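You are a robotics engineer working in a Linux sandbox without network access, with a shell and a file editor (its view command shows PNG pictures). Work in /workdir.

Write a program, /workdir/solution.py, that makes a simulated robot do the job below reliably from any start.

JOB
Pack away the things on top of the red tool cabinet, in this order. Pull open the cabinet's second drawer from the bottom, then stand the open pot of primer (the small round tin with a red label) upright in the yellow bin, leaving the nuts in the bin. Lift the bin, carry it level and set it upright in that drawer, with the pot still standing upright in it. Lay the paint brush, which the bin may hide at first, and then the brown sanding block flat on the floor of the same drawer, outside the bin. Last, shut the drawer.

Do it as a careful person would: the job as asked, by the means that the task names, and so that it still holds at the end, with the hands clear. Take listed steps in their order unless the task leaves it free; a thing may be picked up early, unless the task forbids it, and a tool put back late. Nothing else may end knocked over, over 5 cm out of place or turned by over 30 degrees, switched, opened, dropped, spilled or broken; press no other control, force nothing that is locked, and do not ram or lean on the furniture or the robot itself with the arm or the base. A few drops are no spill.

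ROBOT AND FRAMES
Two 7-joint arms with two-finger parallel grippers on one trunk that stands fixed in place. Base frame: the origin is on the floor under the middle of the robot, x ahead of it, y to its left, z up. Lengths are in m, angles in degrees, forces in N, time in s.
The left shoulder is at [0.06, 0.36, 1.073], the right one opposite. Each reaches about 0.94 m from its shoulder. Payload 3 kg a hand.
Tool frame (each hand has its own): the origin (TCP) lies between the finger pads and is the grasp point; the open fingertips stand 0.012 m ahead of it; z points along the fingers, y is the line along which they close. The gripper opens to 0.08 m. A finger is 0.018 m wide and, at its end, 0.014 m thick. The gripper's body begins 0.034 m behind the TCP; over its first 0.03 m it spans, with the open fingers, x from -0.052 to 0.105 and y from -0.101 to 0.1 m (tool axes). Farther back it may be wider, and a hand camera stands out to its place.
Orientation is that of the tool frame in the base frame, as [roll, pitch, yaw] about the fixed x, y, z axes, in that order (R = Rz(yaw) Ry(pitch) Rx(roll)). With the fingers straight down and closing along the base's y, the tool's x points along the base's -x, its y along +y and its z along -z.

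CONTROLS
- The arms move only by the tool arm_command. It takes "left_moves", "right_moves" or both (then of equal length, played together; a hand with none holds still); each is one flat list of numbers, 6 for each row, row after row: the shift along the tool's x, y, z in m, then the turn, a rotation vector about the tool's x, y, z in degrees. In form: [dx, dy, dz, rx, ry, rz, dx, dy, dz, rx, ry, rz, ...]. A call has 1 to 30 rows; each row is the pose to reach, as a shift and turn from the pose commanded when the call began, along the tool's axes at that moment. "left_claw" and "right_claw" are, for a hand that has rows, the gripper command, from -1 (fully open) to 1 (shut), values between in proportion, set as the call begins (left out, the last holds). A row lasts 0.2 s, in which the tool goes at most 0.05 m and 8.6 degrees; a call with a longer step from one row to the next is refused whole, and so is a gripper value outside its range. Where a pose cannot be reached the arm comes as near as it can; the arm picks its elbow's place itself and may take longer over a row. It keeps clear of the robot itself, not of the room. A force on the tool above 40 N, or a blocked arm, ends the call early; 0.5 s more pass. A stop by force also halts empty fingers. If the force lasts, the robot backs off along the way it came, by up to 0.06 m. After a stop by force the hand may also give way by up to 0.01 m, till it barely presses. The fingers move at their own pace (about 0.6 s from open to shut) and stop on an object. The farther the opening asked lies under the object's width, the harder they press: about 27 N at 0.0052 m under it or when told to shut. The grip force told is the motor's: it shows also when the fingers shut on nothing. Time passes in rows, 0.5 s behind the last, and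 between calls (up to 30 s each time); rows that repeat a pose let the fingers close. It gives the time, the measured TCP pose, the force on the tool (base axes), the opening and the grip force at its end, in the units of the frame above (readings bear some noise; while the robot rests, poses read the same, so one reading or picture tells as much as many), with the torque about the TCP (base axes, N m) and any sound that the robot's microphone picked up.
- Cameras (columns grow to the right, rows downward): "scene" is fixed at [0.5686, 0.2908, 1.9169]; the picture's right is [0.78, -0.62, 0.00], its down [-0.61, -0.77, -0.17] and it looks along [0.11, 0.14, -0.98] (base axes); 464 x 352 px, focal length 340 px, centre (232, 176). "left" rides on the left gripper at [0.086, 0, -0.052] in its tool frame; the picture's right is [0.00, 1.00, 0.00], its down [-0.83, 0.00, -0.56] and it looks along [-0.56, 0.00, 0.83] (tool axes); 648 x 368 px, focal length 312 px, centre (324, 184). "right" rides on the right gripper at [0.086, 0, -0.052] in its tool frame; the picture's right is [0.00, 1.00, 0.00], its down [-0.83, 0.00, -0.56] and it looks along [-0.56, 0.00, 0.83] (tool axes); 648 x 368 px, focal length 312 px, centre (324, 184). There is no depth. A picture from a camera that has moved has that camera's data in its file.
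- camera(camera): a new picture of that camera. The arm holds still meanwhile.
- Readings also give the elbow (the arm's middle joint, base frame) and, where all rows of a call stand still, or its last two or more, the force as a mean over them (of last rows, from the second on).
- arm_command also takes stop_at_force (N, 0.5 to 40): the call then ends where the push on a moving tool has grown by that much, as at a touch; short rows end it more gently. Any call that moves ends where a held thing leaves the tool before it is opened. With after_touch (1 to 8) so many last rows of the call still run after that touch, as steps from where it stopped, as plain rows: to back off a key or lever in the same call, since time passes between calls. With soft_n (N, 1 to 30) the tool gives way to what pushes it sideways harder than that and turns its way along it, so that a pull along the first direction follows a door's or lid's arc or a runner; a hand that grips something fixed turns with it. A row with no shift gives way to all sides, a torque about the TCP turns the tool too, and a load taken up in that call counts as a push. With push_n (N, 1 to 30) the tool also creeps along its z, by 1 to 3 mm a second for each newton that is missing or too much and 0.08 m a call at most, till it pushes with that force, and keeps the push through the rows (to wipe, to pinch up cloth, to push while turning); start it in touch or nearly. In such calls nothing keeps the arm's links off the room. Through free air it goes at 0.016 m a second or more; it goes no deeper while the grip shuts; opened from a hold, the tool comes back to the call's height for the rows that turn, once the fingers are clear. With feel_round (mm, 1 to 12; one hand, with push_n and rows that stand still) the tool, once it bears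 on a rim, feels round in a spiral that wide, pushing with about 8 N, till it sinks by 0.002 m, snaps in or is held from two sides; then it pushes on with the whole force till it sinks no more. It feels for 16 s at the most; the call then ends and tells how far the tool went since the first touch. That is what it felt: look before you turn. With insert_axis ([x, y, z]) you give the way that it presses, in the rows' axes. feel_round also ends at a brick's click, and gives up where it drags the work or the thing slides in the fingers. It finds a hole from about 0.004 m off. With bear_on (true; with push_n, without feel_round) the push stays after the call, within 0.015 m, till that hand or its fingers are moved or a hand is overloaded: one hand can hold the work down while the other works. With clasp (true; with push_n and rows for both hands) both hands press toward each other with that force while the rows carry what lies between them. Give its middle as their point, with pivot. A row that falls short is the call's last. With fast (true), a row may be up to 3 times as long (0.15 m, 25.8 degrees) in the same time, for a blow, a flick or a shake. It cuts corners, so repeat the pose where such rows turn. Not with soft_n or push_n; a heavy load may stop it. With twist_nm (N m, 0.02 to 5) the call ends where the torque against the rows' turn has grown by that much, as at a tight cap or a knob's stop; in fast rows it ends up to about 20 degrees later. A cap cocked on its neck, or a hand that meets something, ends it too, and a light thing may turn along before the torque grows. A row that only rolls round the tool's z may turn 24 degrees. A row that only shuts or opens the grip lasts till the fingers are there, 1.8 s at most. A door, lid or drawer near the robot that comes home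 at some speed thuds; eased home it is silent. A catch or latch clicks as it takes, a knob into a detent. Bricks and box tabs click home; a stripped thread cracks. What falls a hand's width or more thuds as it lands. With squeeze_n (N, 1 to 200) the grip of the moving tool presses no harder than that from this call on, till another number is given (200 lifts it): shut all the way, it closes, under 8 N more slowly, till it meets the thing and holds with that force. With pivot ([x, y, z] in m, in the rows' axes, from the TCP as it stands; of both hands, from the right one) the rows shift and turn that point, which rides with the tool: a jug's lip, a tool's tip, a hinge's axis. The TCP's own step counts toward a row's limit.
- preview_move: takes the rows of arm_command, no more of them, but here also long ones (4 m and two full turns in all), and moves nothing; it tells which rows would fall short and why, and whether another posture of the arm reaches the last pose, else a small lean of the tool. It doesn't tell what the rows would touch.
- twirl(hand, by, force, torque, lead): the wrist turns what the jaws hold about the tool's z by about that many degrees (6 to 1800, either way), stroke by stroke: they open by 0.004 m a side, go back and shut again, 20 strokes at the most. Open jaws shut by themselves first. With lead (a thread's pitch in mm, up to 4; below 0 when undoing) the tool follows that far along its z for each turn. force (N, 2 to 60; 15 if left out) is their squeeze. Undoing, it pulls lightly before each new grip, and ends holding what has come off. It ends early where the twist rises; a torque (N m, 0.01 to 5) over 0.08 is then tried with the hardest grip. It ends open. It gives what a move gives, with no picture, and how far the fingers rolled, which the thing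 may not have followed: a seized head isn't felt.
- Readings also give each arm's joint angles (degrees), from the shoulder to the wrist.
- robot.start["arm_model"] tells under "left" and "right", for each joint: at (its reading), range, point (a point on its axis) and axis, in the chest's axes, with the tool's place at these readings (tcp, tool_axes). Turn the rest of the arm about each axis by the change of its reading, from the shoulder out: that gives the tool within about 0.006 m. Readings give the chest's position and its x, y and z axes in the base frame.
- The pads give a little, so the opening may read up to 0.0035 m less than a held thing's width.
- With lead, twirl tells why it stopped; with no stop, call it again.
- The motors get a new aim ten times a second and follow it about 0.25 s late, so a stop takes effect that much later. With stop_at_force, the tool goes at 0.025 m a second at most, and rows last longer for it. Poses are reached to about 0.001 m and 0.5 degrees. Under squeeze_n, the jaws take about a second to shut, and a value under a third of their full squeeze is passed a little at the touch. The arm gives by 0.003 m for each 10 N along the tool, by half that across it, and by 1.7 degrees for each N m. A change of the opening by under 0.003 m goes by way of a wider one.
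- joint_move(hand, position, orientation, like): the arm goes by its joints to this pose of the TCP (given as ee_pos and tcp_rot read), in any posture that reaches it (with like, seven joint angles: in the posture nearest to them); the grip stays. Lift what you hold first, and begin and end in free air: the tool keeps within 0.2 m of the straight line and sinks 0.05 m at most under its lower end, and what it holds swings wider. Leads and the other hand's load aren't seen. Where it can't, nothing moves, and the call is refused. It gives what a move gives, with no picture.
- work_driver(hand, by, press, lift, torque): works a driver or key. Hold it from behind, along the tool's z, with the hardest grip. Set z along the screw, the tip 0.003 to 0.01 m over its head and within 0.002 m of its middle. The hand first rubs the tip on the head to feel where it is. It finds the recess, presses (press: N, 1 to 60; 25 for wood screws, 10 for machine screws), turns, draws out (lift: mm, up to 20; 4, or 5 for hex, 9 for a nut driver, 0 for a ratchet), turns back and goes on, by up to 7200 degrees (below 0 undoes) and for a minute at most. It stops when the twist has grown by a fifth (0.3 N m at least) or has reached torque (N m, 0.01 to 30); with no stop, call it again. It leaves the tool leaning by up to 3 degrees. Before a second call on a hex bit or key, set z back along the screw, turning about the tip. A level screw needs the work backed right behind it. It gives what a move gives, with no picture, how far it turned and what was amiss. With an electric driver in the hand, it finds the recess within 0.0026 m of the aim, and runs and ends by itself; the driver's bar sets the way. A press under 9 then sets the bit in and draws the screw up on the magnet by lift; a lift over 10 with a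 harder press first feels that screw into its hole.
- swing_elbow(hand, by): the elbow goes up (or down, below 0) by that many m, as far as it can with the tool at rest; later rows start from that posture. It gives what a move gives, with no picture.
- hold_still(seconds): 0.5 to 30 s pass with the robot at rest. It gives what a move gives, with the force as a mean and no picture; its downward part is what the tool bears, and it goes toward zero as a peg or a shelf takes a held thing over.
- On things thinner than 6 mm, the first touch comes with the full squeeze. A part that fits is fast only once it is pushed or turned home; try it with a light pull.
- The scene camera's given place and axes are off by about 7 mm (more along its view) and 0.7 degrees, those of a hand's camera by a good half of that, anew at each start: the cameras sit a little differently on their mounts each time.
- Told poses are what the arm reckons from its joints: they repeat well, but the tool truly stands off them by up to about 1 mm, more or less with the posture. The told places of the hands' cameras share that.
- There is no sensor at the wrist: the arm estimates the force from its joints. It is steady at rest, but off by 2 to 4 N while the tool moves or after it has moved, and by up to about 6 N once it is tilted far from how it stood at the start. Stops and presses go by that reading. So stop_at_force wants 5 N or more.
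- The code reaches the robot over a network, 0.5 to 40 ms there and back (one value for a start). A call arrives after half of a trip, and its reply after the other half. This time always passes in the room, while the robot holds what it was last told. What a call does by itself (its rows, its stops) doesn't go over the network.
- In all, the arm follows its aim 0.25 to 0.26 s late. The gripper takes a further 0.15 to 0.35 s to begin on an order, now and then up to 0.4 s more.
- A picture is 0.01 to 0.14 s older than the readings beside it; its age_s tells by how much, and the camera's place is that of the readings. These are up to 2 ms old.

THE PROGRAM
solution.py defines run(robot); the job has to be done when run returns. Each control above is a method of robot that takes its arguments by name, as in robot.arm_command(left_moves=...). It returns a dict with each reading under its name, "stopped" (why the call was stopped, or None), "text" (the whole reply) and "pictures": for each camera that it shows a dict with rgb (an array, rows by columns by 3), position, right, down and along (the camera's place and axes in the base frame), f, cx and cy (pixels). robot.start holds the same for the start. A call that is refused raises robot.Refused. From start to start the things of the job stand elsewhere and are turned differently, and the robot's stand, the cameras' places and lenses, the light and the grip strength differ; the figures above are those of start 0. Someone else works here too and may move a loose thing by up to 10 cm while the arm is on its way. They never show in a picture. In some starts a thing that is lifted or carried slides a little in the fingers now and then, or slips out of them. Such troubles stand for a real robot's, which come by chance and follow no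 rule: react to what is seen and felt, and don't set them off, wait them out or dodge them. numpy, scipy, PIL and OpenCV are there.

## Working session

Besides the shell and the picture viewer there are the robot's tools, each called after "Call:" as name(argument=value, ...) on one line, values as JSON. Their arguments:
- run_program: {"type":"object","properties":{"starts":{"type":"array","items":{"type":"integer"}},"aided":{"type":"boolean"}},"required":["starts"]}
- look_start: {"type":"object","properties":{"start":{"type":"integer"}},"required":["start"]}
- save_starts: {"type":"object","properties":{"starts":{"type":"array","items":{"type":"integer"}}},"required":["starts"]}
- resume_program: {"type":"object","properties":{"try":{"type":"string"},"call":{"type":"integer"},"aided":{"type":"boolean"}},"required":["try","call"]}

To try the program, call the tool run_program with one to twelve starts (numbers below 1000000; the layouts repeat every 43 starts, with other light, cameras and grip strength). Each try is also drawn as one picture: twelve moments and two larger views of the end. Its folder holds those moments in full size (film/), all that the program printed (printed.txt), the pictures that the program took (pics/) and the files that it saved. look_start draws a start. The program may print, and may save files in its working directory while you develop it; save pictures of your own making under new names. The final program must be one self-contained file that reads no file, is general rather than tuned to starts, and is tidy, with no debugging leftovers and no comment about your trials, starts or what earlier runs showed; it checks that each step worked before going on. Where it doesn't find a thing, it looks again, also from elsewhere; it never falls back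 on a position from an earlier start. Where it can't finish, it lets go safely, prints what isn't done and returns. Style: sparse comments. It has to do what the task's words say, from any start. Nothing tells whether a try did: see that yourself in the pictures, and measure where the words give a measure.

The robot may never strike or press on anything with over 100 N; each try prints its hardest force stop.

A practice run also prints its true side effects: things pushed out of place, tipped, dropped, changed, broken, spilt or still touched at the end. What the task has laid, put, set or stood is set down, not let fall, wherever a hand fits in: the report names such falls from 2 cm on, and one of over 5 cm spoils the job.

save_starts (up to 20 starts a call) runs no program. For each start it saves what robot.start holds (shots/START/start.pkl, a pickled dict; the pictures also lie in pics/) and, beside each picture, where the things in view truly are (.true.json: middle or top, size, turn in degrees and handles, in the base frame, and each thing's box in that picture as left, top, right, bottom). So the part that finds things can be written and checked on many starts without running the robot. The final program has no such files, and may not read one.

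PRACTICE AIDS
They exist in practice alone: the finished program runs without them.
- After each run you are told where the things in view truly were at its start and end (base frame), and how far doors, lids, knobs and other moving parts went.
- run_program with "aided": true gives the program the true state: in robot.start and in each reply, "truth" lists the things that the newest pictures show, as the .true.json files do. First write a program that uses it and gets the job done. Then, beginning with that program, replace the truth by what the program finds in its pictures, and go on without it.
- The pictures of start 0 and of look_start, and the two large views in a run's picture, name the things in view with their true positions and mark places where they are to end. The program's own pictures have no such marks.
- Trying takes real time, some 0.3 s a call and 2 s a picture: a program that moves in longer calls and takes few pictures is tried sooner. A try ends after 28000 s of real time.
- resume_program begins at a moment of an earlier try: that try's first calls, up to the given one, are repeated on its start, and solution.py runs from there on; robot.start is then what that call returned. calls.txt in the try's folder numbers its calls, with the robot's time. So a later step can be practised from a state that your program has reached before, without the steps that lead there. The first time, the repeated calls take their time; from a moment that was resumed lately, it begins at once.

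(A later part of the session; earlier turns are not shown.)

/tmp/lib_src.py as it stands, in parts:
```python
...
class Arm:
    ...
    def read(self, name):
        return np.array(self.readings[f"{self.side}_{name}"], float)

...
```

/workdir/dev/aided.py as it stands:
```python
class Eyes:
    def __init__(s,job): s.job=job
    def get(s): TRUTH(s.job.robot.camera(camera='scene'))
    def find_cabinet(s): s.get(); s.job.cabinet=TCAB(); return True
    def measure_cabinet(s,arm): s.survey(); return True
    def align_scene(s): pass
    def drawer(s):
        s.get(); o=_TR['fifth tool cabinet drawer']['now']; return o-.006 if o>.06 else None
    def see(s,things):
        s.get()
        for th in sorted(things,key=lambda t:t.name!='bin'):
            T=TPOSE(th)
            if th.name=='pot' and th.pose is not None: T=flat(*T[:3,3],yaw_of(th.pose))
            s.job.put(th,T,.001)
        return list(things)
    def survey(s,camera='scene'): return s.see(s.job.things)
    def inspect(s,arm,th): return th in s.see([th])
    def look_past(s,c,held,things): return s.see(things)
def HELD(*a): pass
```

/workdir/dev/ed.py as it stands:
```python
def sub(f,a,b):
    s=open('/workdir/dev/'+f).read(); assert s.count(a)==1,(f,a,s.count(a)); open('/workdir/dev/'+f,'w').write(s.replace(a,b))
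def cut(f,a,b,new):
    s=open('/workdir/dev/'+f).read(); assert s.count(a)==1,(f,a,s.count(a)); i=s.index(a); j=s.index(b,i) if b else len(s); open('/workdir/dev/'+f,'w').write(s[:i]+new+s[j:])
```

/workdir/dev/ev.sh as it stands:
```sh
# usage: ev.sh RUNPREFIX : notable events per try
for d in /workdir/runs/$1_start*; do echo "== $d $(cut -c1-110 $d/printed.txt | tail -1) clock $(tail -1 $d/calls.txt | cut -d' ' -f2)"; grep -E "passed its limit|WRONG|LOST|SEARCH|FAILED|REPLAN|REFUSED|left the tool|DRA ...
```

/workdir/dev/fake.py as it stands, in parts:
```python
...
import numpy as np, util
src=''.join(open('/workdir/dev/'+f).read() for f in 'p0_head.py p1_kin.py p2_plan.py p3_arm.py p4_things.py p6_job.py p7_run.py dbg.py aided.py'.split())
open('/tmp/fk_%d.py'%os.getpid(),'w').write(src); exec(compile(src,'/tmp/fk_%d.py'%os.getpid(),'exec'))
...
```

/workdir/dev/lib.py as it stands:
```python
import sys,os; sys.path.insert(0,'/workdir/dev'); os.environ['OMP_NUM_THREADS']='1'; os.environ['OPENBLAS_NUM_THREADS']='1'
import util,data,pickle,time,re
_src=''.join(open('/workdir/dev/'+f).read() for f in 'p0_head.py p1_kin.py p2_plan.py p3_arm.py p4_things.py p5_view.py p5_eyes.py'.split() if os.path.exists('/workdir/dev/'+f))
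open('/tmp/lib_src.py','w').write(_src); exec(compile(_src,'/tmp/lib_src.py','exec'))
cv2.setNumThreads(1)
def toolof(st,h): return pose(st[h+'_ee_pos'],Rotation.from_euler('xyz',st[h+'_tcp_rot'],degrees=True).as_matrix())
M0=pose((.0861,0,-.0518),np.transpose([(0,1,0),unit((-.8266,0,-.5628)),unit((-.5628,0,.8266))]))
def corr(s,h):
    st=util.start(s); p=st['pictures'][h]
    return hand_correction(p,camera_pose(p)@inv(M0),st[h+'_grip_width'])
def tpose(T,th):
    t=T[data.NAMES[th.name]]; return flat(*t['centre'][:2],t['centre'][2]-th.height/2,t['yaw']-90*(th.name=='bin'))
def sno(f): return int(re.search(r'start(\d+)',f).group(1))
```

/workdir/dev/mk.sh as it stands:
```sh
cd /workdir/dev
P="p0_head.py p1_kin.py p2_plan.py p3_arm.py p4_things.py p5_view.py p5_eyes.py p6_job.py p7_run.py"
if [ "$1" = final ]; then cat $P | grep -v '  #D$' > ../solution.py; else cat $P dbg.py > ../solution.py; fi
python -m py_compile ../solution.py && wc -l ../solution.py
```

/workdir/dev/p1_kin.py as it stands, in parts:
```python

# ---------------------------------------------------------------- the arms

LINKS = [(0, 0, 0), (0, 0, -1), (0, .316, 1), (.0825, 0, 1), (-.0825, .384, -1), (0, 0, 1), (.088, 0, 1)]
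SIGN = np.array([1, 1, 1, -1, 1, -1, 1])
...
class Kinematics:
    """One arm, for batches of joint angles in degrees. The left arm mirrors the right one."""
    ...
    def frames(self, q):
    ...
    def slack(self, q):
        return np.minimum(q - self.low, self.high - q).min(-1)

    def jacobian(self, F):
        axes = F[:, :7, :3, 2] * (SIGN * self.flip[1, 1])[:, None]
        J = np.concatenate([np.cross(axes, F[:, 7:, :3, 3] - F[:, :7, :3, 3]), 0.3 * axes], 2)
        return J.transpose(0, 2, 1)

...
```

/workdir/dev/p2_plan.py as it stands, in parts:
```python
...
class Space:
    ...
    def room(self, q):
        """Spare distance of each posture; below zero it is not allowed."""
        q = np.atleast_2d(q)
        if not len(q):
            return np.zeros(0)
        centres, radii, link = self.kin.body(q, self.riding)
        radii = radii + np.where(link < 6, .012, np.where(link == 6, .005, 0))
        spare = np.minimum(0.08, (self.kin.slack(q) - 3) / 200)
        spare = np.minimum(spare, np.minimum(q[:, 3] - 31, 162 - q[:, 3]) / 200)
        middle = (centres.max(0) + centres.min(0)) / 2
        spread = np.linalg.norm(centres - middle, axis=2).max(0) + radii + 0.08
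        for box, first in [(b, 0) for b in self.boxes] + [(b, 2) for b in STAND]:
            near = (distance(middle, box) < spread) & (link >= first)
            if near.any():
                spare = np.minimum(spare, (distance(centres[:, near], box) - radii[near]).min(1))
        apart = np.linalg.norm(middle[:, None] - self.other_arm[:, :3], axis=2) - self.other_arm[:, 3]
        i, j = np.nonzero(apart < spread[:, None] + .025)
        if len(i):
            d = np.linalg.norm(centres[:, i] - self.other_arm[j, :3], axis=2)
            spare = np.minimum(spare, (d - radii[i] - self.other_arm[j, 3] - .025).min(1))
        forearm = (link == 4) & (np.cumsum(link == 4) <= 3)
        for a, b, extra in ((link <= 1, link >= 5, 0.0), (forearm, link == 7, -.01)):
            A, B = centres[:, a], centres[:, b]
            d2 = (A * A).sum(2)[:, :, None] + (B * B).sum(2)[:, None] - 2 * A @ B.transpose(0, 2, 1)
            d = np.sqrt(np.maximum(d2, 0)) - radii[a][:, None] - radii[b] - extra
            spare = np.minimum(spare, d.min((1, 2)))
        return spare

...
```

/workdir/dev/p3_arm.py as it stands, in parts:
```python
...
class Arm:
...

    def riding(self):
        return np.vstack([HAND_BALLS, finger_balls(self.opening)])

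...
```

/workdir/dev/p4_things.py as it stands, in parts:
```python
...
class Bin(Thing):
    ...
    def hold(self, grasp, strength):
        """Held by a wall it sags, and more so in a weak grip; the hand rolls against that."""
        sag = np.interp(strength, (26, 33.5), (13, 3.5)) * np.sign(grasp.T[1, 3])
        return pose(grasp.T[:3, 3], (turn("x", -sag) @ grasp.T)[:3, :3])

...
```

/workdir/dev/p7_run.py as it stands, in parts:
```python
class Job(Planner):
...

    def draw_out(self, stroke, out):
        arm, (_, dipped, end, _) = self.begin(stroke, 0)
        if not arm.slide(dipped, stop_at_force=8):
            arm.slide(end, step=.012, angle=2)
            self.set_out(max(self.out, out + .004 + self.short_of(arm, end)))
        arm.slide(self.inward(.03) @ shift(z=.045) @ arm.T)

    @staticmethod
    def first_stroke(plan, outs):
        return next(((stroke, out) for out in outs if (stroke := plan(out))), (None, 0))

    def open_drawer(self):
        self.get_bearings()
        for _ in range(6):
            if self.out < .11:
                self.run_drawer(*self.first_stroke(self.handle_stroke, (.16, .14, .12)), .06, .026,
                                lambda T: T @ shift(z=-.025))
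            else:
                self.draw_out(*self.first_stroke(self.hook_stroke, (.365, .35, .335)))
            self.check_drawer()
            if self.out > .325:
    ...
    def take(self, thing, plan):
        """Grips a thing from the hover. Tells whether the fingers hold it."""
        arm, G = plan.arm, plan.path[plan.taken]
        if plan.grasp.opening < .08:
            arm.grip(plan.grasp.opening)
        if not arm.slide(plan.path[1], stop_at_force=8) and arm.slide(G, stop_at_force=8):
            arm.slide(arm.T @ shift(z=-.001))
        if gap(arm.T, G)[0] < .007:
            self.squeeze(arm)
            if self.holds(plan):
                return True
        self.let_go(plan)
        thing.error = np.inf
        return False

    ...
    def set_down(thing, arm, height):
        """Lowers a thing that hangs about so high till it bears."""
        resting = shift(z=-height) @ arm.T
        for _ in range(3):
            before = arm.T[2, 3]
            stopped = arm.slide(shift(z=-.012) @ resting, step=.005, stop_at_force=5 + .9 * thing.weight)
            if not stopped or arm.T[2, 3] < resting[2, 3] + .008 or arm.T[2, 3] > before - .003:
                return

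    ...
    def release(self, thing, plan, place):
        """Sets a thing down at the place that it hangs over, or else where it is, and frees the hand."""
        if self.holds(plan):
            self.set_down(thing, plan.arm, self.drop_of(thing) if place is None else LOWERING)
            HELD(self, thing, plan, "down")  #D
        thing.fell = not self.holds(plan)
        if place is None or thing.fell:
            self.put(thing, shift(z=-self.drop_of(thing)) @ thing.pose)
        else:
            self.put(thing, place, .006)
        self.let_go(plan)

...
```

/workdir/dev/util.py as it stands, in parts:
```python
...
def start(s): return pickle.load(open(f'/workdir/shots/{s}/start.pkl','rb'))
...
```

```bash
cd /workdir && for d in runs/032_start*; do echo "$d: $(grep -E '^HELD \w+ bin' $d/log.txt | sed -E 's/HELD (\w+) bin \[[^]]*\] tilt ([0-9]+) slid \[([^]]*)\] w ([0-9.]+).*/\1 t\2 w\4;/' | tail -4 | tr '\n' ' ') F $(grep -B1 -E '^HELD lifted bin' $d/log.txt | grep '#' | tail -1 | sed -E 's/.* w[0-9.]+ ([0-9.]+) q.*/\1/') $(grep 'PLAN bin' $d/log.txt | tail -1 | sed -E 's/.*grasp (.*) place.*/\1/')"; done; echo; grep -E -B8 -A14 "passed its limit" runs/032_start146/log.txt | cut -c1-260;  for s in 137 151; do grep -E -B3 -A3 "passed its limit" runs/032_start$s/log.txt | cut -c1-330; done
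```

```text
runs/032_start129: lifted t1 w0.0053; advance t4 w0.0067; advance t4 w0.0067; down t0 w0.0055;  F 28.2 [ 0.    -0.07   0.102] tilt -0
runs/032_start131: lifted t1 w0.0034; advance t2 w0.0038; advance t2 w0.0038; down t0 w0.0035;  F 32.8 [0.    0.07  0.102] tilt -0
runs/032_start133: lifted t0 w0.003; advance t1 w0.003; advance t1 w0.003; down t0 w0.003;  F 42.1 [0.    0.07  0.102] tilt -0
runs/032_start135: lifted t6 w0.0083; advance t9 w0.0094; advance t9 w0.0094; down t0 w0.0065;  F 22.9 [0.    0.07  0.102] tilt -0
runs/032_start137: lifted t1 w0.0049; advance t3 w0.0061; advance t4 w0.0061; down t0 w0.0049;  F 28.9 [0.    0.07  0.102] tilt -0
runs/032_start143: lifted t0 w0.003; advance t1 w0.0034; advance t1 w0.0032; down t0 w0.0034;  F 37.9 [0.    0.07  0.102] tilt -0
runs/032_start146: advance t2 w0.003; advance t1 w0.0031; advance t1 w0.0031; down t0 w0.0032;  F 41.4 [0.    0.07  0.102] tilt -0
runs/032_start148: lifted t4 w0.0075; advance t7 w0.0088; advance t7 w0.0088; down t0 w0.0065;  F 23.9 [ 0.    -0.07   0.102] tilt -0
runs/032_start149: lifted t1 w0.0028; advance t1 w0.0032; advance t1 w0.0032; down t1 w0.0032;  F 44.8 [0.    0.07  0.102] tilt -0
runs/032_start150: lifted t7 w0.0087; advance t11 w0.0103; advance t11 w0.0103; down t0 w0.0065;  F 21.0 [0.    0.07  0.102] tilt -0
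runs/032_start151: lifted t1 w0.003; advance t1 w0.0034; advance t1 w0.0034; down t0 w0.0034;  F 35.4 [0.    0.07  0.102] tilt -0
runs/032_start153: lifted t0 w0.003; advance t1 w0.003; advance t1 w0.003; down t0 w0.0031;  F 42.9 [0.    0.07  0.102] tilt -0

  #115 189.0 l arm_c moves=4 claw=0.25 p[0.644, 0.25, 1.152] F[0.1, 0.9, 2.8] T[-0.14, 0.01, 0.07] w0.0305 0.1 q[-103, -17, 105, 99, 17, 77, 89] 
  #116 190.4 l arm_c moves=2 stop_at_force=8 p[0.641, 0.251, 1.13] F[0.5, 0.9, 1.1] T[-0.03, 0.02, 0.03] w0.0305 0.0 q[-102, -18, 104, 102, 18, 74, 89] 
  #117 193.6 l arm_c moves=4 stop_at_force=8 p[0.64, 0.252, 1.062] F[-0.4, 0.4, 2.5] T[0.03, 0.0, 0.02] w0.0305 0.0 q[-105, -21, 108, 109, 22, 66, 85] 
  #118 195.3 l arm_c moves=4 claw=1.0 squeeze_n=200 p[0.641, 0.252, 1.062] F[-1.2, 1.4, 1.2] T[0.01, -0.61, -0.09] w0.003 40.8 q[-104, -21, 108, 110, 22, 65, 86] 
  #119 197.0 l arm_c moves=5 p[0.64, 0.251, 1.082] F[1.0, 0.5, -6.6] T[0.04, 0.66, -0.01] w0.003 41.4 q[-100, -18, 105, 110, 20, 64, 87] 
HELD lifted bin [0.712, 0.25, 1.042] tilt 0 slid [ 1. -1.  3.] w 0.003 pot tilt 0
  #121 197.9 l arm_c moves=2 p[0.62, 0.254, 1.102] F[-0.5, -0.3, -6.2] T[0.14, 0.63, -0.13] w0.003 41.0 q[-83, -11, 90, 114, 12, 62, 92] 
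  #122 199.5 l joint dq 136.8 p[0.595, 0.25, 1.155] F[0.1, 0.2, -5.3] T[0.1, 0.57, 0.05] w0.0032 40.8 q[45, -9, -30, 117, -9, 63, 104] 
  #123 204.4 l joint dq 16.4 p[0.6, 0.217, 1.071] F[-1.9, 0.4, -3.1] T[0.32, 0.35, 0.06] w0.003 40.8 q[-92, 1, 107, 120, -1, 57, 91] stopped: the force on the tool passed its limit at 40 N (the readings are from after the stop)
HELD advance bin [0.67, 0.196, 1.034] tilt 2 slid [ 2. -1.  3.] w 0.003 pot tilt 2
  #125 206.7 l arm_c moves=3 p[0.582, 0.221, 1.101] F[-0.6, 0.9, -5.7] T[0.13, 0.61, -0.1] w0.0031 40.9 q[-94, 12, 113, 120, -13, 62, 100] 
  #126 209.8 l arm_c moves=9 p[0.428, 0.154, 1.103] F[-1.5, -0.2, -7.1] T[0.57, 0.3, 0.09] w0.0031 41.1 q[-98, 38, 134, 139, -28, 68, 92] 
  #127 211.0 l joint dq 0.6 p[0.408, 0.142, 1.102] F[-0.4, 1.2, -6.9] T[0.4, 0.25, -0.01] w0.0031 41.3 q[-82, 52, 126, 139, -41, 77, 101] 
  #128 212.1 l arm_c moves=3 p[0.367, 0.12, 1.103] F[0.7, 0.0, -6.0] T[0.72, 0.37, -0.17] w0.003 40.5 q[-79, 54, 129, 142, -40, 77, 98] 
  #129 213.2 l arm_c moves=3 p[0.37, 0.12, 1.045] F[-0.3, 1.0, -5.3] T[0.5, 0.23, -0.03] w0.0031 41.2 q[-79, 53, 122, 148, -45, 70, 95] 
  #130 214.4 l joint dq 2.8 p[0.373, 0.121, 1.018] F[-1.2, 1.6, -5.0] T[0.48, 0.08, 0.04] w0.0031 40.8 q[-68, 68, 114, 148, -60, 80, 103] 
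  #131 217.5 l arm_c moves=13 p[0.393, 0.125, 0.738] F[0.1, 0.2, -6.1] T[0.62, 0.0, -0.03] w0.0031 41.0 q[-52, 73, 65, 143, -100, 58, 94] 
  #132 218.7 l arm_c moves=3 p[0.398, 0.125, 0.681] F[-0.5, 1.2, -6.1] T[0.43, -0.12, 0.01] w0.0031 41.0 q[-47, 78, 58, 138, -106, 56, 92] 
HELD advance bin [0.396, 0.052, 0.643] tilt 1 slid [ 2. -1.  3.] w 0.0031 pot tilt 1
  #134 220.8 l arm_c moves=7 p[0.397, 0.126, 0.551] F[-1.2, 1.0, -6.7] T[0.41, -0.04, 0.07] w0.0031 41.5 q[-35, 87, 43, 121, -116, 45, 95] 
  #135 221.8 l arm_c moves=2 p[0.398, 0.126, 0.524] F[-0.2, 0.8, -7.0] T[0.49, -0.13, -0.05] w0.0031 40.9 q[-31, 88, 39, 117, -117, 42, 97] 
  #136 222.8 l arm_c moves=2 p[0.397, 0.126, 0.498] F[1.5, 0.7, -5.6] T[0.54, -0.02, -0.01] w0.0031 41.3 q[-28, 90, 37, 113, -117, 40, 98] 
HELD advance bin [0.396, 0.053, 0.46] tilt 1 slid [ 2. -1.  3.] w 0.0031 pot tilt 1
SEE #162 r pot-  7mm 0d | bin-  4mm -0d
  #163 264.3 r arm_c moves=9 p[0.327, -0.07, 0.41] F[-1.6, 0.2, 0.9] T[-0.01, -0.31, -0.25] w0.0299 28.0 q[56, 86, -2, 94, 113, 14, -177] 
HELD advance brush [0.292, -0.009, 0.398] tilt 5 slid [ 6. -0.  5.] w 0.0299 pot tilt 0
  #165 266.4 r arm_c moves=9 stop_at_force=5.45 p[0.327, -0.069, 0.38] F[1.1, -0.7, 2.3] T[0.06, -0.06, -0.19] w0.0299 28.0 q[56, 91, -2, 88, 110, 14, -174] STOP row 8: the force on the tool passed its limit at 40 N (the readings are from after the stop)
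HELD down brush [0.292, -0.008, 0.375] tilt 2 slid [ 4. -0. -2.] w 0.0299 pot tilt 0
  #167 268.1 r arm_c moves=4 claw=-0.38 p[0.327, -0.069, 0.38] F[1.6, -0.5, 1.8] T[0.03, 0.06, -0.25] w0.0551 0.1 q[56, 91, -2, 88, 111, 14, -174] 
  #168 269.4 r arm_c moves=4 p[0.334, -0.08, 0.44] F[-0.7, 1.7, 0.8] T[-0.11, -0.21, -0.2] w0.0551 0.0 q[55, 80, -3, 101, 114, 15, -179] 
  #155 264.8 l joint dq 1.4 p[0.379, 0.361, 0.515] F[-0.8, -0.4, 0.4] T[0.24, -0.12, 0.0] w0.0304 35.9 q[-4, 67, -6, 125, -68, -1, 47] 
  #156 266.5 l arm_c moves=6 p[0.379, 0.36, 0.411] F[0.6, 0.2, 0.2] T[0.29, -0.04, 0.05] w0.0304 36.2 q[-4, 85, -6, 106, -68, -2, 48] 
HELD advance brush [0.306, 0.381, 0.404] tilt 1 slid [1. 1. 0.] w 0.0304 pot tilt 0
  #158 268.6 l arm_c moves=9 stop_at_force=5.45 p[0.378, 0.36, 0.381] F[0.0, -0.4, 1.0] T[0.28, -0.07, 0.09] w0.0304 35.7 q[-5, 91, -4, 101, -66, 0, 46] STOP row 8: the force on the tool passed its limit at 40 N (the readings are from after the stop)
HELD down brush [0.305, 0.381, 0.375] tilt 1 slid [ 1.  1. -0.] w 0.0304 pot tilt 0
  #160 270.4 l arm_c moves=4 claw=-0.38 p[0.378, 0.36, 0.381] F[0.4, -0.4, 1.3] T[0.31, 0.01, -0.05] w0.0555 0.0 q[-5, 91, -4, 101, -66, 0, 46] 
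  #161 271.5 l arm_c moves=3 p[0.391, 0.357, 0.44] F[0.4, -0.2, -0.2] T[0.33, 0.02, -0.04] w0.0555 0.1 q[-5, 80, -4, 111, -66, 0, 46] 
```

```bash
cd /workdir && sed -n 120,125p runs/032_start146/calls.txt | cut -c1-420; cat > dev/q2.py <<'E'
import re,glob,collections
big=[];n=0;near=collections.Counter();bad=collections.Counter()
for f in sorted(glob.glob('/workdir/runs/0[23]*_start*/log.txt')):
    prev={}
    for l in open(f):
        m=re.match(r'\s+#(\d+) ([\d.]+) ([lr]) (joint|arm_c) (.*?)p\[(.*?)\].* w([\d.]+) .*q\[(.*?)\]',l)
        if not m: continue
        q=[int(x) for x in m[8].split(',')]
        if m[4]=='joint':
            dq=float(m[5].split()[1]); n+=1
            p=prev.get(m[3]); k=min(abs(q[1]),abs(p[1]) if p else 99)//5*5 if not(p and p[1]*q[1]<0) else -1; k=min(k,30); near[k]+=1; bad[k]+=dq>10
            if dq>15: big.append((f[14:26],m[1],dq,m[7],p,q))
        prev[m[3]]=q
print(n,len(big)); print([(k,near[k],bad[k]) for k in sorted(near)])
for b in big: print(*b)
E
python dev/q2.py | cut -c1-170 | tail -45
```

```text
120 197.0 s camera
121 197.9 s arm_command
122 199.5 s joint_move
123 204.4 s joint_move
124 204.5 s camera
125 206.7 s arm_command
5674 31
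[(-1, 636, 8), (0, 389, 8), (5, 362, 1), (10, 334, 0), (15, 302, 0), (20, 433, 0), (25, 388, 3), (30, 2830, 32)]
026_start8/l 50 29.3 0.0605 [28, -48, -58, 138, 29, 59, -42] [27, -54, -56, 138, 39, 59, -51]
026_start8/l 51 25.6 0.0605 [27, -54, -56, 138, 39, 59, -51] [7, -57, -30, 142, 32, 75, -42]
026_start8/l 114 24.6 0.0798 [36, -71, -16, 136, -18, 103, -6] [48, -58, -30, 124, -20, 95, -30]
026_start8/l 115 16.0 0.0798 [48, -58, -30, 124, -20, 95, -30] [95, -57, -54, 110, -39, 96, -29]
027_start14/ 207 16.6 0.08 [-58, -51, 36, 100, 16, 119, 23] [-62, -43, 48, 93, 16, 109, 50]
027_start14/ 208 25.1 0.08 [-62, -43, 48, 93, 16, 109, 50] [-80, -36, 67, 86, 16, 101, 71]
027_start14/ 209 15.8 0.08 [-80, -36, 67, 86, 16, 101, 71] [-112, -51, 78, 77, 37, 100, 75]
027_start14/ 224 30.3 0.0547 [-109, -54, 74, 80, 45, 95, 66] [-70, -32, 64, 91, 17, 88, 61]
027_start14/ 225 15.2 0.0547 [-70, -32, 64, 91, 17, 88, 61] [-57, -44, 44, 98, 26, 97, 33]
027_start14/ 288 16.5 0.0615 [23, 5, -39, 122, 4, 54, -112] [25, 2, -37, 126, 2, 53, -106]
027_start14/ 289 21.1 0.0615 [25, 2, -37, 126, 2, 53, -106] [26, -2, -36, 129, -1, 52, -100]
029_start72/ 85 22.4 0.0799 [-49, -48, 32, 102, 10, 109, -78] [-48, -35, 49, 92, 5, 100, -90]
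029_start72/ 108 31.0 0.0278 [-91, -50, 78, 86, 51, 82, -154] [-45, -26, 56, 96, 18, 71, -105]
029_start78/ 229 18.4 0.0797 [-59, -47, 43, 100, 17, 106, 18] [-77, -39, 68, 91, 19, 95, 28]
029_start78/ 251 18.6 0.0796 [-98, -64, 80, 80, 49, 93, 49] [-81, -45, 77, 87, 12, 89, 53]
029_start78/ 252 33.2 0.0796 [-81, -45, 77, 87, 12, 89, 53] [-50, -29, 58, 91, -21, 97, 58]
029_start84/ 214 16.4 0.0304 [21, -3, 11, 151, 45, 35, 63] [21, 2, 12, 151, 48, 32, 58]
029_start85/ 143 18.6 0.0279 [-100, -50, 85, 79, 19, 98, 17] [-72, -33, 69, 91, -11, 96, 26]
029_start85/ 164 16.1 0.0035 [77, 0, -38, 115, -1, 61, 104] [78, -2, -36, 117, -2, 61, 102]
031_start101 139 20.9 0.0797 [-54, -41, 48, 98, 2, 107, -71] [-79, -33, 77, 86, 1, 101, -68]
032_start137 108 23.6 0.0798 [44, -69, -16, 136, -15, 102, -8] [55, -57, -30, 124, -19, 94, -29]
032_start143 187 25.0 0.0278 [22, -47, -9, 127, 28, 103, 65] [44, -63, 1, 134, 5, 98, 84]
032_start143 243 18.3 0.0302 [16, 4, -10, 120, 6, 67, 22] [18, 2, -8, 122, 5, 66, 18]
032_start143 244 23.1 0.0302 [18, 2, -8, 122, 5, 66, 18] [19, 0, -7, 125, 4, 66, 15]
032_start143 245 23.1 0.0302 [19, 0, -7, 125, 4, 66, 15] [21, -1, -5, 127, 3, 66, 12]
032_start146 122 136.8 0.0032 [-83, -11, 90, 114, 12, 62, 92] [45, -9, -30, 117, -9, 63, 104]
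032_start146 123 16.4 0.003 [45, -9, -30, 117, -9, 63, 104] [-92, 1, 107, 120, -1, 57, 91]
032_start149 109 17.3 0.028 [-102, -52, 80, 82, 43, 103, 13] [-59, -38, 52, 99, 20, 92, 27]
032_start150 283 17.8 0.0616 [26, 63, 1, 125, 8, -9, -160] [26, 68, 1, 121, 7, -9, -160]
032_start150 284 18.2 0.0616 [26, 68, 1, 121, 7, -9, -160] [26, 73, 1, 117, 6, -10, -159]
032_start150 285 18.5 0.0616 [26, 73, 1, 117, 6, -10, -159] [26, 77, 1, 112, 5, -10, -158]
```

```bash
cd /workdir && cat > dev/q3.py <<'E'
exec(open('/workdir/dev/lib.py').read())
import glob
st=util.start(0); K={'l':Kinematics('left',st),'r':Kinematics('right',st)}
rows=[]
for f in sorted(glob.glob('/workdir/runs/03*_start*/log.txt')+glob.glob('/workdir/runs/029_start*/log.txt')):
    for l in open(f):
        m=re.match(r'\s+#(\d+) ([\d.]+) ([lr]) (joint|arm_c) (.*?)p\[(.*?)\].* w([\d.]+) ([\d.]+) q\[(.*?)\]',l)
        if not m: continue
        q=np.array([int(x) for x in m[9].split(',')],float); k=K[m[3]]
        s=np.linalg.svd(k.jacobian(k.frames(q)))[1][0,-1]
        rows.append((s,f[14:26],m[1],m[4],m[5][:8],float(m[8])>10 and float(m[7])>.001,q.astype(int).tolist(),np.hypot(q[1],abs(q[2])-90)))
H=[r for r in rows if r[5]]
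print(len(rows),len(H),np.percentile([r[0] for r in H],[0,1,5,25,50]).round(3))
for r in sorted(H)[:14]: print('%.3f'%r[0],*r[1:7],'%.0f'%r[7])
print()
for r in sorted(rows,key=lambda r:r[7])[:30]: print('%.3f'%r[0],*r[1:7],'%.0f'%r[7])
E
python dev/q3.py
```

```text
7417 1427 [0.003 0.032 0.049 0.083 0.107]
0.003 032_start153 154 arm_c moves=17 True [34, 51, -11, 28, -6, 101, -92] 94
0.011 031_start102 92 arm_c moves=7  True [22, 52, 7, 32, -8, 74, -174] 98
0.016 029_start85/ 131 arm_c moves=6  True [-145, -49, 136, 34, 42, 117, 34] 67
0.019 031_start101 114 arm_c moves=5  True [20, 73, -55, 34, 40, 50, -162] 81
0.022 032_start133 119 arm_c moves=15 True [-144, -48, 135, 37, 41, 116, 32] 66
0.023 031_start101 235 joint dq 10.6  True [-86, -1, 98, 122, 8, 68, 28] 8
0.026 032_start137 87 arm_c moves=5  True [2, 58, 11, 39, -16, 71, -149] 98
0.028 031_start93/ 85 arm_c moves=4  True [30, 58, -13, 40, 2, 62, -156] 96
0.028 031_start89/ 179 arm_c moves=5  True [-15, 61, -3, 40, -19, 68, -116] 106
0.028 029_start84/ 208 arm_c moves=5  True [6, 59, -1, 40, 25, 76, 99] 107
0.029 029_start66/ 86 arm_c moves=4  True [-19, 59, 16, 40, -20, 61, -167] 95
0.029 031_start101 113 arm_c moves=4  True [22, 73, -55, 38, 42, 47, -164] 81
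0.030 029_start78/ 170 joint dq 12.2  True [48, 71, -110, 39, 110, 118, 90] 74
0.030 029_start78/ 169 arm_c moves=12 True [51, 69, -104, 39, 104, 116, 92] 70

0.024 031_start87/ 185 joint dq 1.0  False [93, -6, -94, 122, -14, 67, 26] 7
0.023 031_start101 235 joint dq 10.6  True [-86, -1, 98, 122, 8, 68, 28] 8
0.038 032_start146 121 arm_c moves=2  True [-83, -11, 90, 114, 12, 62, 92] 11
0.040 032_start148 108 joint dq 3.3  False [52, 7, -79, 107, 18, 86, -60] 13
0.048 031_start101 234 arm_c moves=3  True [-89, -14, 93, 120, 22, 71, 22] 14
0.048 031_start101 179 joint dq 4.1  False [72, 5, -74, 109, 21, 81, 45] 17
0.046 032_start146 123 joint dq 16.4  True [-92, 1, 107, 120, -1, 57, 91] 17
0.055 032_start148 109 joint dq 3.1  False [60, 17, -87, 106, 24, 87, -67] 17
0.057 031_start101 180 joint dq 0.5  False [82, 18, -90, 107, 26, 79, 62] 18
0.059 031_start101 129 joint dq 2.1  False [82, 16, -81, 109, 38, 80, -93] 18
0.060 031_start101 233 arm_c moves=7  True [-96, -17, 97, 118, 25, 72, 25] 18
0.063 029_start84/ 296 joint dq 3.6  False [80, 6, -71, 106, 77, 49, 89] 20
0.059 032_start129 217 joint dq 2.7  False [-83, 7, 71, 118, -20, 82, -155] 20
0.054 032_start151 147 joint dq 0.8  True [-90, 20, 85, 160, -50, 39, 1] 21
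0.070 031_start91/ 100 joint dq 1.7  False [-46, 18, 79, 127, -39, 21, -153] 21
0.071 032_start129 218 joint dq 0.8  False [-102, 22, 86, 113, -26, 79, -189] 22
0.072 032_start129 221 arm_c moves=2  False [-104, 22, 86, 117, -26, 76, -188] 22
0.073 031_start101 238 joint dq 0.3  True [-62, 22, 95, 137, -26, 61, 15] 23
0.055 032_start143 146 joint dq 4.7  False [86, 5, -68, 116, 32, 39, -103] 23
0.066 032_start146 115 arm_c moves=4  False [-103, -17, 105, 99, 17, 77, 89] 23
0.068 032_start146 116 arm_c moves=2  False [-102, -18, 104, 102, 18, 74, 89] 23
0.064 031_start101 237 arm_c moves=3  True [-78, 9, 111, 134, -9, 61, 7] 23
0.062 031_start101 130 joint dq 4.1  False [72, 3, -67, 113, 32, 79, -88] 23
0.068 032_start146 112 joint dq 4.4  False [-103, -18, 105, 99, 17, 77, 89] 23
0.073 032_start146 119 arm_c moves=5  True [-100, -18, 105, 110, 20, 64, 87] 23
0.064 031_start87/ 186 joint dq 7.4  False [107, 1, -114, 125, -4, 63, 29] 24
0.079 032_start129 224 arm_c moves=5  True [-102, 23, 82, 122, -29, 70, -187] 24
0.071 031_start95/ 136 arm_c moves=5  True [75, 13, -69, 111, 14, 63, 91] 25
0.072 032_start146 111 joint dq 0.5  False [-85, -24, 84, 109, 5, 89, 62] 25
0.073 032_start153 188 joint dq 0.7  True [-48, 18, 107, 120, -20, 64, 103] 25
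```

```bash
cd /workdir/dev && cat > /tmp/e.py <<'E'
import sys; sys.path.insert(0,'/workdir/dev')
from ed import *
sub('p1_kin.py','''

# ---------------------------------------------------------------- the arms''','''
# ---------------------------------------------------------------- the arms''')
sub('p1_kin.py','''    def jacobian(self, F):''','''    @staticmethod
    def regularity(q):
        """How many degrees postures keep from those where the elbow or the shoulder loses a freedom."""
        return np.min([q[:, 3] - 31, 162 - q[:, 3], np.hypot(q[:, 1], np.abs(q[:, 2]) - 90) - 19], 0)

    def jacobian(self, F):''')
sub('p2_plan.py','''        spare = np.minimum(0.08, (self.kin.slack(q) - 3) / 200)
        spare = np.minimum(spare, np.minimum(q[:, 3] - 31, 162 - q[:, 3]) / 200)
''','''        spare = np.minimum(0.08, np.minimum(self.kin.slack(q) - 3, self.kin.regularity(q)) / 200)
''')
sub('p4_things.py','(26, 33.5), (13, 3.5)','(26.5, 33.5), (12, 3.5)')
sub('p7_run.py','''            if self.holds(plan):
                return True
''','''            if arm.holds() and abs(arm.opening - plan.grasp.width) < .008:
                return True
''')
cut('p7_run.py','''    @staticmethod
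    def holds(plan):''','''    @staticmethod
    def let_go''','')
sub('p3_arm.py','''    def riding(self):''','''    def holds(self):
        """Whether something keeps the shut fingers apart."""
        return self.opening > .0008

    def riding(self):''')
s=open('p7_run.py').read()
s=s.replace('''        if self.holds(plan):
            self.set_down''','''        if plan.arm.holds():
            self.set_down''').replace('thing.fell = not self.holds(plan)','thing.fell = not plan.arm.holds()').replace('self.holds(plan)','arm.holds()')
open('p7_run.py','w').write(s)
sub('p7_run.py','@ resting, step=.005, stop','@ resting, step=.002, stop')
E
python /tmp/e.py; grep -n "holds" p*_*.py; grep -n -B12 -A3 "FAILED" ../runs/032_start133/log.txt | sed -E 's/ T\[[^]]*\]//; s/ q\[[^]]*\]//' | cut -c1-170 | tail -12;  grep -n -B4 -A12 "FAILED" ../runs/032_start143/log.txt | sed -E 's/ T\[[^]]*\]//; s/ q\[[^]]*\]//' | cut -c1-170 | grep -E "SEE|PLAN|FAILED"
```

```text
p3_arm.py:9:    """One arm of the real robot. `readings` is shared and always holds the newest reply."""
p3_arm.py:32:    def holds(self):
p7_run.py:218:            if arm.holds() and abs(arm.opening - plan.grasp.width) < .008:
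p7_run.py:236:        return not stopped and arm.holds()
p7_run.py:279:            if arm.holds():
p7_run.py:281:            if not arm.holds():
p7_run.py:294:        if plan.arm.holds():
p7_run.py:297:        thing.fell = not plan.arm.holds()
184-  #181 305.5 l joint dq 0.5 p[0.848, 0.072, 1.049] F[0.7, -2.0, 1.6] w0.0802 0.0 
185-SEE #182 s pot+ n0.92/0.49/0.17 17mm 0d WRONG | bin+ n0.75/0.62 6mm 0d | brush-  9mm 0d | block+ n0.90/0.36 6mm -1d
186-SEE #183 l brush+ n0.95/0.60 1mm -0d
187-  #184 308.5 l arm_c moves=2 stop_at_force=8 p[0.856, 0.071, 1.031] F[-0.2, -2.8, 1.3] w0.0802 0.1 
188-  #185 311.9 l arm_c moves=4 stop_at_force=8 p[0.888, 0.082, 0.985] F[-0.1, -1.5, 2.2] w0.0802 0.1 STOP row 4: touch
189-  #186 312.6 l arm_c moves=1 p[0.886, 0.082, 0.985] F[-0.2, -1.7, 3.2] w0.0802 0.0 
190-  #187 314.3 l arm_c moves=4 claw=-0.88 p[0.886, 0.082, 0.985] F[-0.2, -3.2, 3.4] w0.0749 0.0 
191-  #188 315.6 l arm_c moves=3 p[0.853, 0.071, 1.033] F[0.0, -1.1, -0.3] w0.0749 0.0 
192:FAILED take
193-  #189 317.8 l joint dq 1.3 p[0.771, 0.124, 1.163] F[1.6, -2.7, 0.9] w0.0749 0.0 
194-  #190 319.2 l joint dq 2.3 p[0.649, 0.189, 1.249] F[0.6, -0.5, 0.8] w0.0749 0.2 
195-  #191 320.6 l joint dq 0.3 p[0.505, 0.251, 1.282] F[0.5, -2.3, 1.1] w0.0749 0.1 
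108-SEE #107 s pot- n0.67/0.44/0.07 2mm 0d | bin+ n0.96/0.78 7mm 0d | brush+ n0.99/0.81 1mm 0d | block+ n0.98/0.88 3mm -0d
109-SEE #108 l pot+ n1.00/0.78/0.43 1mm 0d
110:FAILED aim
116-SEE #114 s pot+ n0.99/0.66/0.36 1mm 0d | bin+ n0.97/0.90 4mm 0d | brush+ n0.99/0.77 1mm 0d | block+ n0.99/0.88 3mm -0d
117-PLAN pot left cost 1.91 grasp [-0.017 -0.047  0.066] tilt 45 place [ 0.14 -0.06  0.96] 0 (0.04, 0.02, 0.0, 0.0) 19 cpu 66
```

```bash
cd /workdir && cat > dev/q1.py <<'E'
exec(open('/workdir/dev/lib.py').read())
import glob
r,name=sys.argv[1:3]
for n in map(int,sys.argv[3:]):
    f=glob.glob('/workdir/runs/%s/d%03d_*.pkl'%(r,n))[0]; d=pickle.load(open(f,'rb')); t=d['truth'][name]
    print(r,n,d['cam'],t['centre'],t['yaw'],t['tilt'], 'seen' if name in d['seen'] else '-')
E
python dev/q1.py 032_start133 "paint brush" 182 183 194; python dev/q1.py 032_start143 "primer pot" 107 108 114; grep -E "PLAN pot" runs/032_start143/log.txt; cd dev; (STRENGTH=28 timeout 3400 python fake.py > /tmp/fake28.txt 2>&1 &)
```

```text
032_start133 182 scene [0.925, 0.095, 0.968] -160.0 0 seen
032_start133 183 left [0.925, 0.095, 0.968] -160.0 0 seen
032_start133 194 scene [0.933, 0.177, 0.968] -161.0 0 seen
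032_start143 107 scene [0.962, 0.162, 0.997] 105.0 0 seen
032_start143 108 left [0.962, 0.162, 0.997] 105.0 0 seen
032_start143 114 scene [0.962, 0.162, 0.997] 105.0 0 seen
PLAN pot left cost 1.83 grasp [-0.017  0.047  0.062] tilt 38 place [ 0.14 -0.06  0.96] 15 (0.04, 0.02, 0.0, 0.0) 20 cpu 47
PLAN pot left cost 1.91 grasp [-0.017 -0.047  0.066] tilt 45 place [ 0.14 -0.06  0.96] 0 (0.04, 0.02, 0.0, 0.0) 19 cpu 66
PLAN pot left cost 1.23 grasp [ 0.043 -0.025  0.057] tilt 15 place [0.167 0.159 0.973] 140 (0.16, 0.02, 0.0, 0.0) 39 cpu 80
```

```bash
sleep 575; wc -l /tmp/fake28.txt
```

```text
19 /tmp/fake28.txt
```

```bash
sleep 560; wc -l /tmp/fake28.txt
```

```text
34 /tmp/fake28.txt
```

```bash
while pgrep -f fake.py >/dev/null; do sleep 5; done; awk '{print $1,$2,"cpu",$8,"room",$10,"pl",$12,"dr",$14,"sh",$16}' /tmp/fake28.txt | paste - - | cut -c1-120; grep -vc "replans 0 failed 0" /tmp/fake28.txt
```

```text
0: ok cpu 60 room 0.007 pl 5 dr 0 sh 0	1: ok cpu 25 room 0.004 pl 4 dr 0 sh 0
2: ok cpu 77 room -0.000 pl 4 dr 1 sh 0	3: ok cpu 52 room 0.002 pl 4 dr 0 sh 0
4: ok cpu 55 room 0.004 pl 5 dr 0 sh 0	5: ok cpu 64 room 0.005 pl 5 dr 0 sh 0
6: ok cpu 50 room 0.008 pl 5 dr 2 sh 0	7: ok cpu 57 room -0.000 pl 4 dr 1 sh 0
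8: ok cpu 54 room 0.003 pl 4 dr 0 sh 0	9: ok cpu 53 room -0.012 pl 4 dr 1 sh 0
10: ok cpu 80 room 0.003 pl 5 dr 1 sh 0	11: ok cpu 38 room 0.005 pl 4 dr 0 sh 0
12: ok cpu 47 room 0.005 pl 4 dr 1 sh 0	13: ok cpu 53 room 0.010 pl 4 dr 0 sh 0
14: ok cpu 65 room 0.001 pl 5 dr 0 sh 0	15: ok cpu 80 room 0.007 pl 6 dr 0 sh 0
16: ok cpu 74 room -0.000 pl 4 dr 0 sh 0	17: ok cpu 74 room -0.000 pl 4 dr 1 sh 0
18: ok cpu 54 room -0.004 pl 4 dr 1 sh 0	19: ok cpu 36 room 0.009 pl 4 dr 0 sh 0
20: ok cpu 53 room 0.002 pl 4 dr 1 sh 0	21: ok cpu 40 room 0.005 pl 4 dr 1 sh 0
22: ok cpu 78 room -0.004 pl 4 dr 0 sh 0	23: ok cpu 47 room 0.005 pl 4 dr 1 sh 0
24: ok cpu 64 room -0.004 pl 5 dr 0 sh 0	25: ok cpu 149 room -0.010 pl 5 dr 1 sh 0
26: ok cpu 55 room -0.006 pl 4 dr 1 sh 0	27: ok cpu 39 room 0.005 pl 4 dr 1 sh 0
28: ok cpu 172 room -0.005 pl 4 dr 1 sh 0	29: ok cpu 53 room 0.002 pl 5 dr 0 sh 0
30: ok cpu 61 room -0.005 pl 5 dr 0 sh 0	31: ok cpu 51 room 0.005 pl 4 dr 0 sh 0
32: ok cpu 52 room 0.002 pl 4 dr 1 sh 0	33: ok cpu 42 room 0.005 pl 5 dr 0 sh 0
34: ok cpu 66 room 0.010 pl 6 dr 0 sh 0	35: ok cpu 121 room -0.007 pl 7 dr 1 sh 0
36: ok cpu 41 room -0.003 pl 4 dr 0 sh 0	37: ok cpu 49 room 0.005 pl 4 dr 0 sh 0
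38: ok cpu 67 room 0.007 pl 6 dr 2 sh 0	39: ok cpu 54 room 0.005 pl 4 dr 1 sh 0
40: ok cpu 66 room 0.005 pl 5 dr 1 sh 0	41: ok cpu 34 room 0.005 pl 5 dr 1 sh 0
42: ok cpu 54 room 0.005 pl 5 dr 0 sh 0	
0
```

```bash
cd /workdir; for n in 9 25; do grep -E "TIGHT|^PLAN|^OUT|^DRAG" /tmp/fake_$n.txt | grep -B1 TIGHT | cut -c1-130 | tail -4; done; bash dev/mk.sh; sed -i 's/grep -E "passed its limit|WRONG|/grep -vE "^SEE.* pot. [^|]* (1[5-9]|2[0-2])mm 0d WRONG" $d\/log.txt | grep -E "passed its limit|dq ([3-9][0-9]|1[0-9][0-9])\\.|WRONG|/; s/\[1-9\]\[0-9\])" $d\/log.txt | sed/[1-9][0-9])" | sed/' dev/ev.sh; cat dev/ev.sh | cut -c1-420
```

```text
TIGHT -0.008 left [ -61.   98.   23.  102. -110.   36. -127.] [0.358 0.42  0.386]
TIGHT -0.009 left [ -60.   98.   23.  102. -110.   36. -127.] [0.358 0.42  0.384]
TIGHT -0.011 left [ -60.   98.   23.  101. -110.   36. -127.] [0.359 0.42  0.382]
TIGHT -0.012 left [ -60.   98.   23.  101. -110.   36. -127.] [0.358 0.42  0.38 ]
TIGHT -0.005 left [  79.   97.  -22.   97.  123.   26. -135.] [0.351 0.17  0.386]
TIGHT -0.006 left [  79.   97.  -22.   97.  123.   26. -135.] [0.351 0.17  0.384]
TIGHT -0.008 left [  78.   98.  -21.   97.  123.   26. -135.] [0.351 0.17  0.382]
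TIGHT -0.010 left [  78.   98.  -21.   96.  123.   26. -134.] [0.351 0.17  0.38 ]
1966 ../solution.py
# usage: ev.sh RUNPREFIX : notable events per try
for d in /workdir/runs/$1_start*; do echo "== $d $(cut -c1-110 $d/printed.txt | tail -1) clock $(tail -1 $d/calls.txt | cut -d' ' -f2)"; grep -vE "^SEE.* pot. [^|]* (1[5-9]|2[0-2])mm 0d WRONG" $d/log.txt | grep -E "passed its limit|dq ([3-9][0-9]|1[0-9][0-9])\.|WRONG|LOST|SEARCH|FAILED|REPLAN|REFUSED|left the tool|DRAG|^PLAN|blocked|short|^HELD.* w 0.0 |^HELD.*tilt ([7-9]|[1-9][0-9])" | sed -E 's/ T\[[^]]*\]//; s/ q\
```

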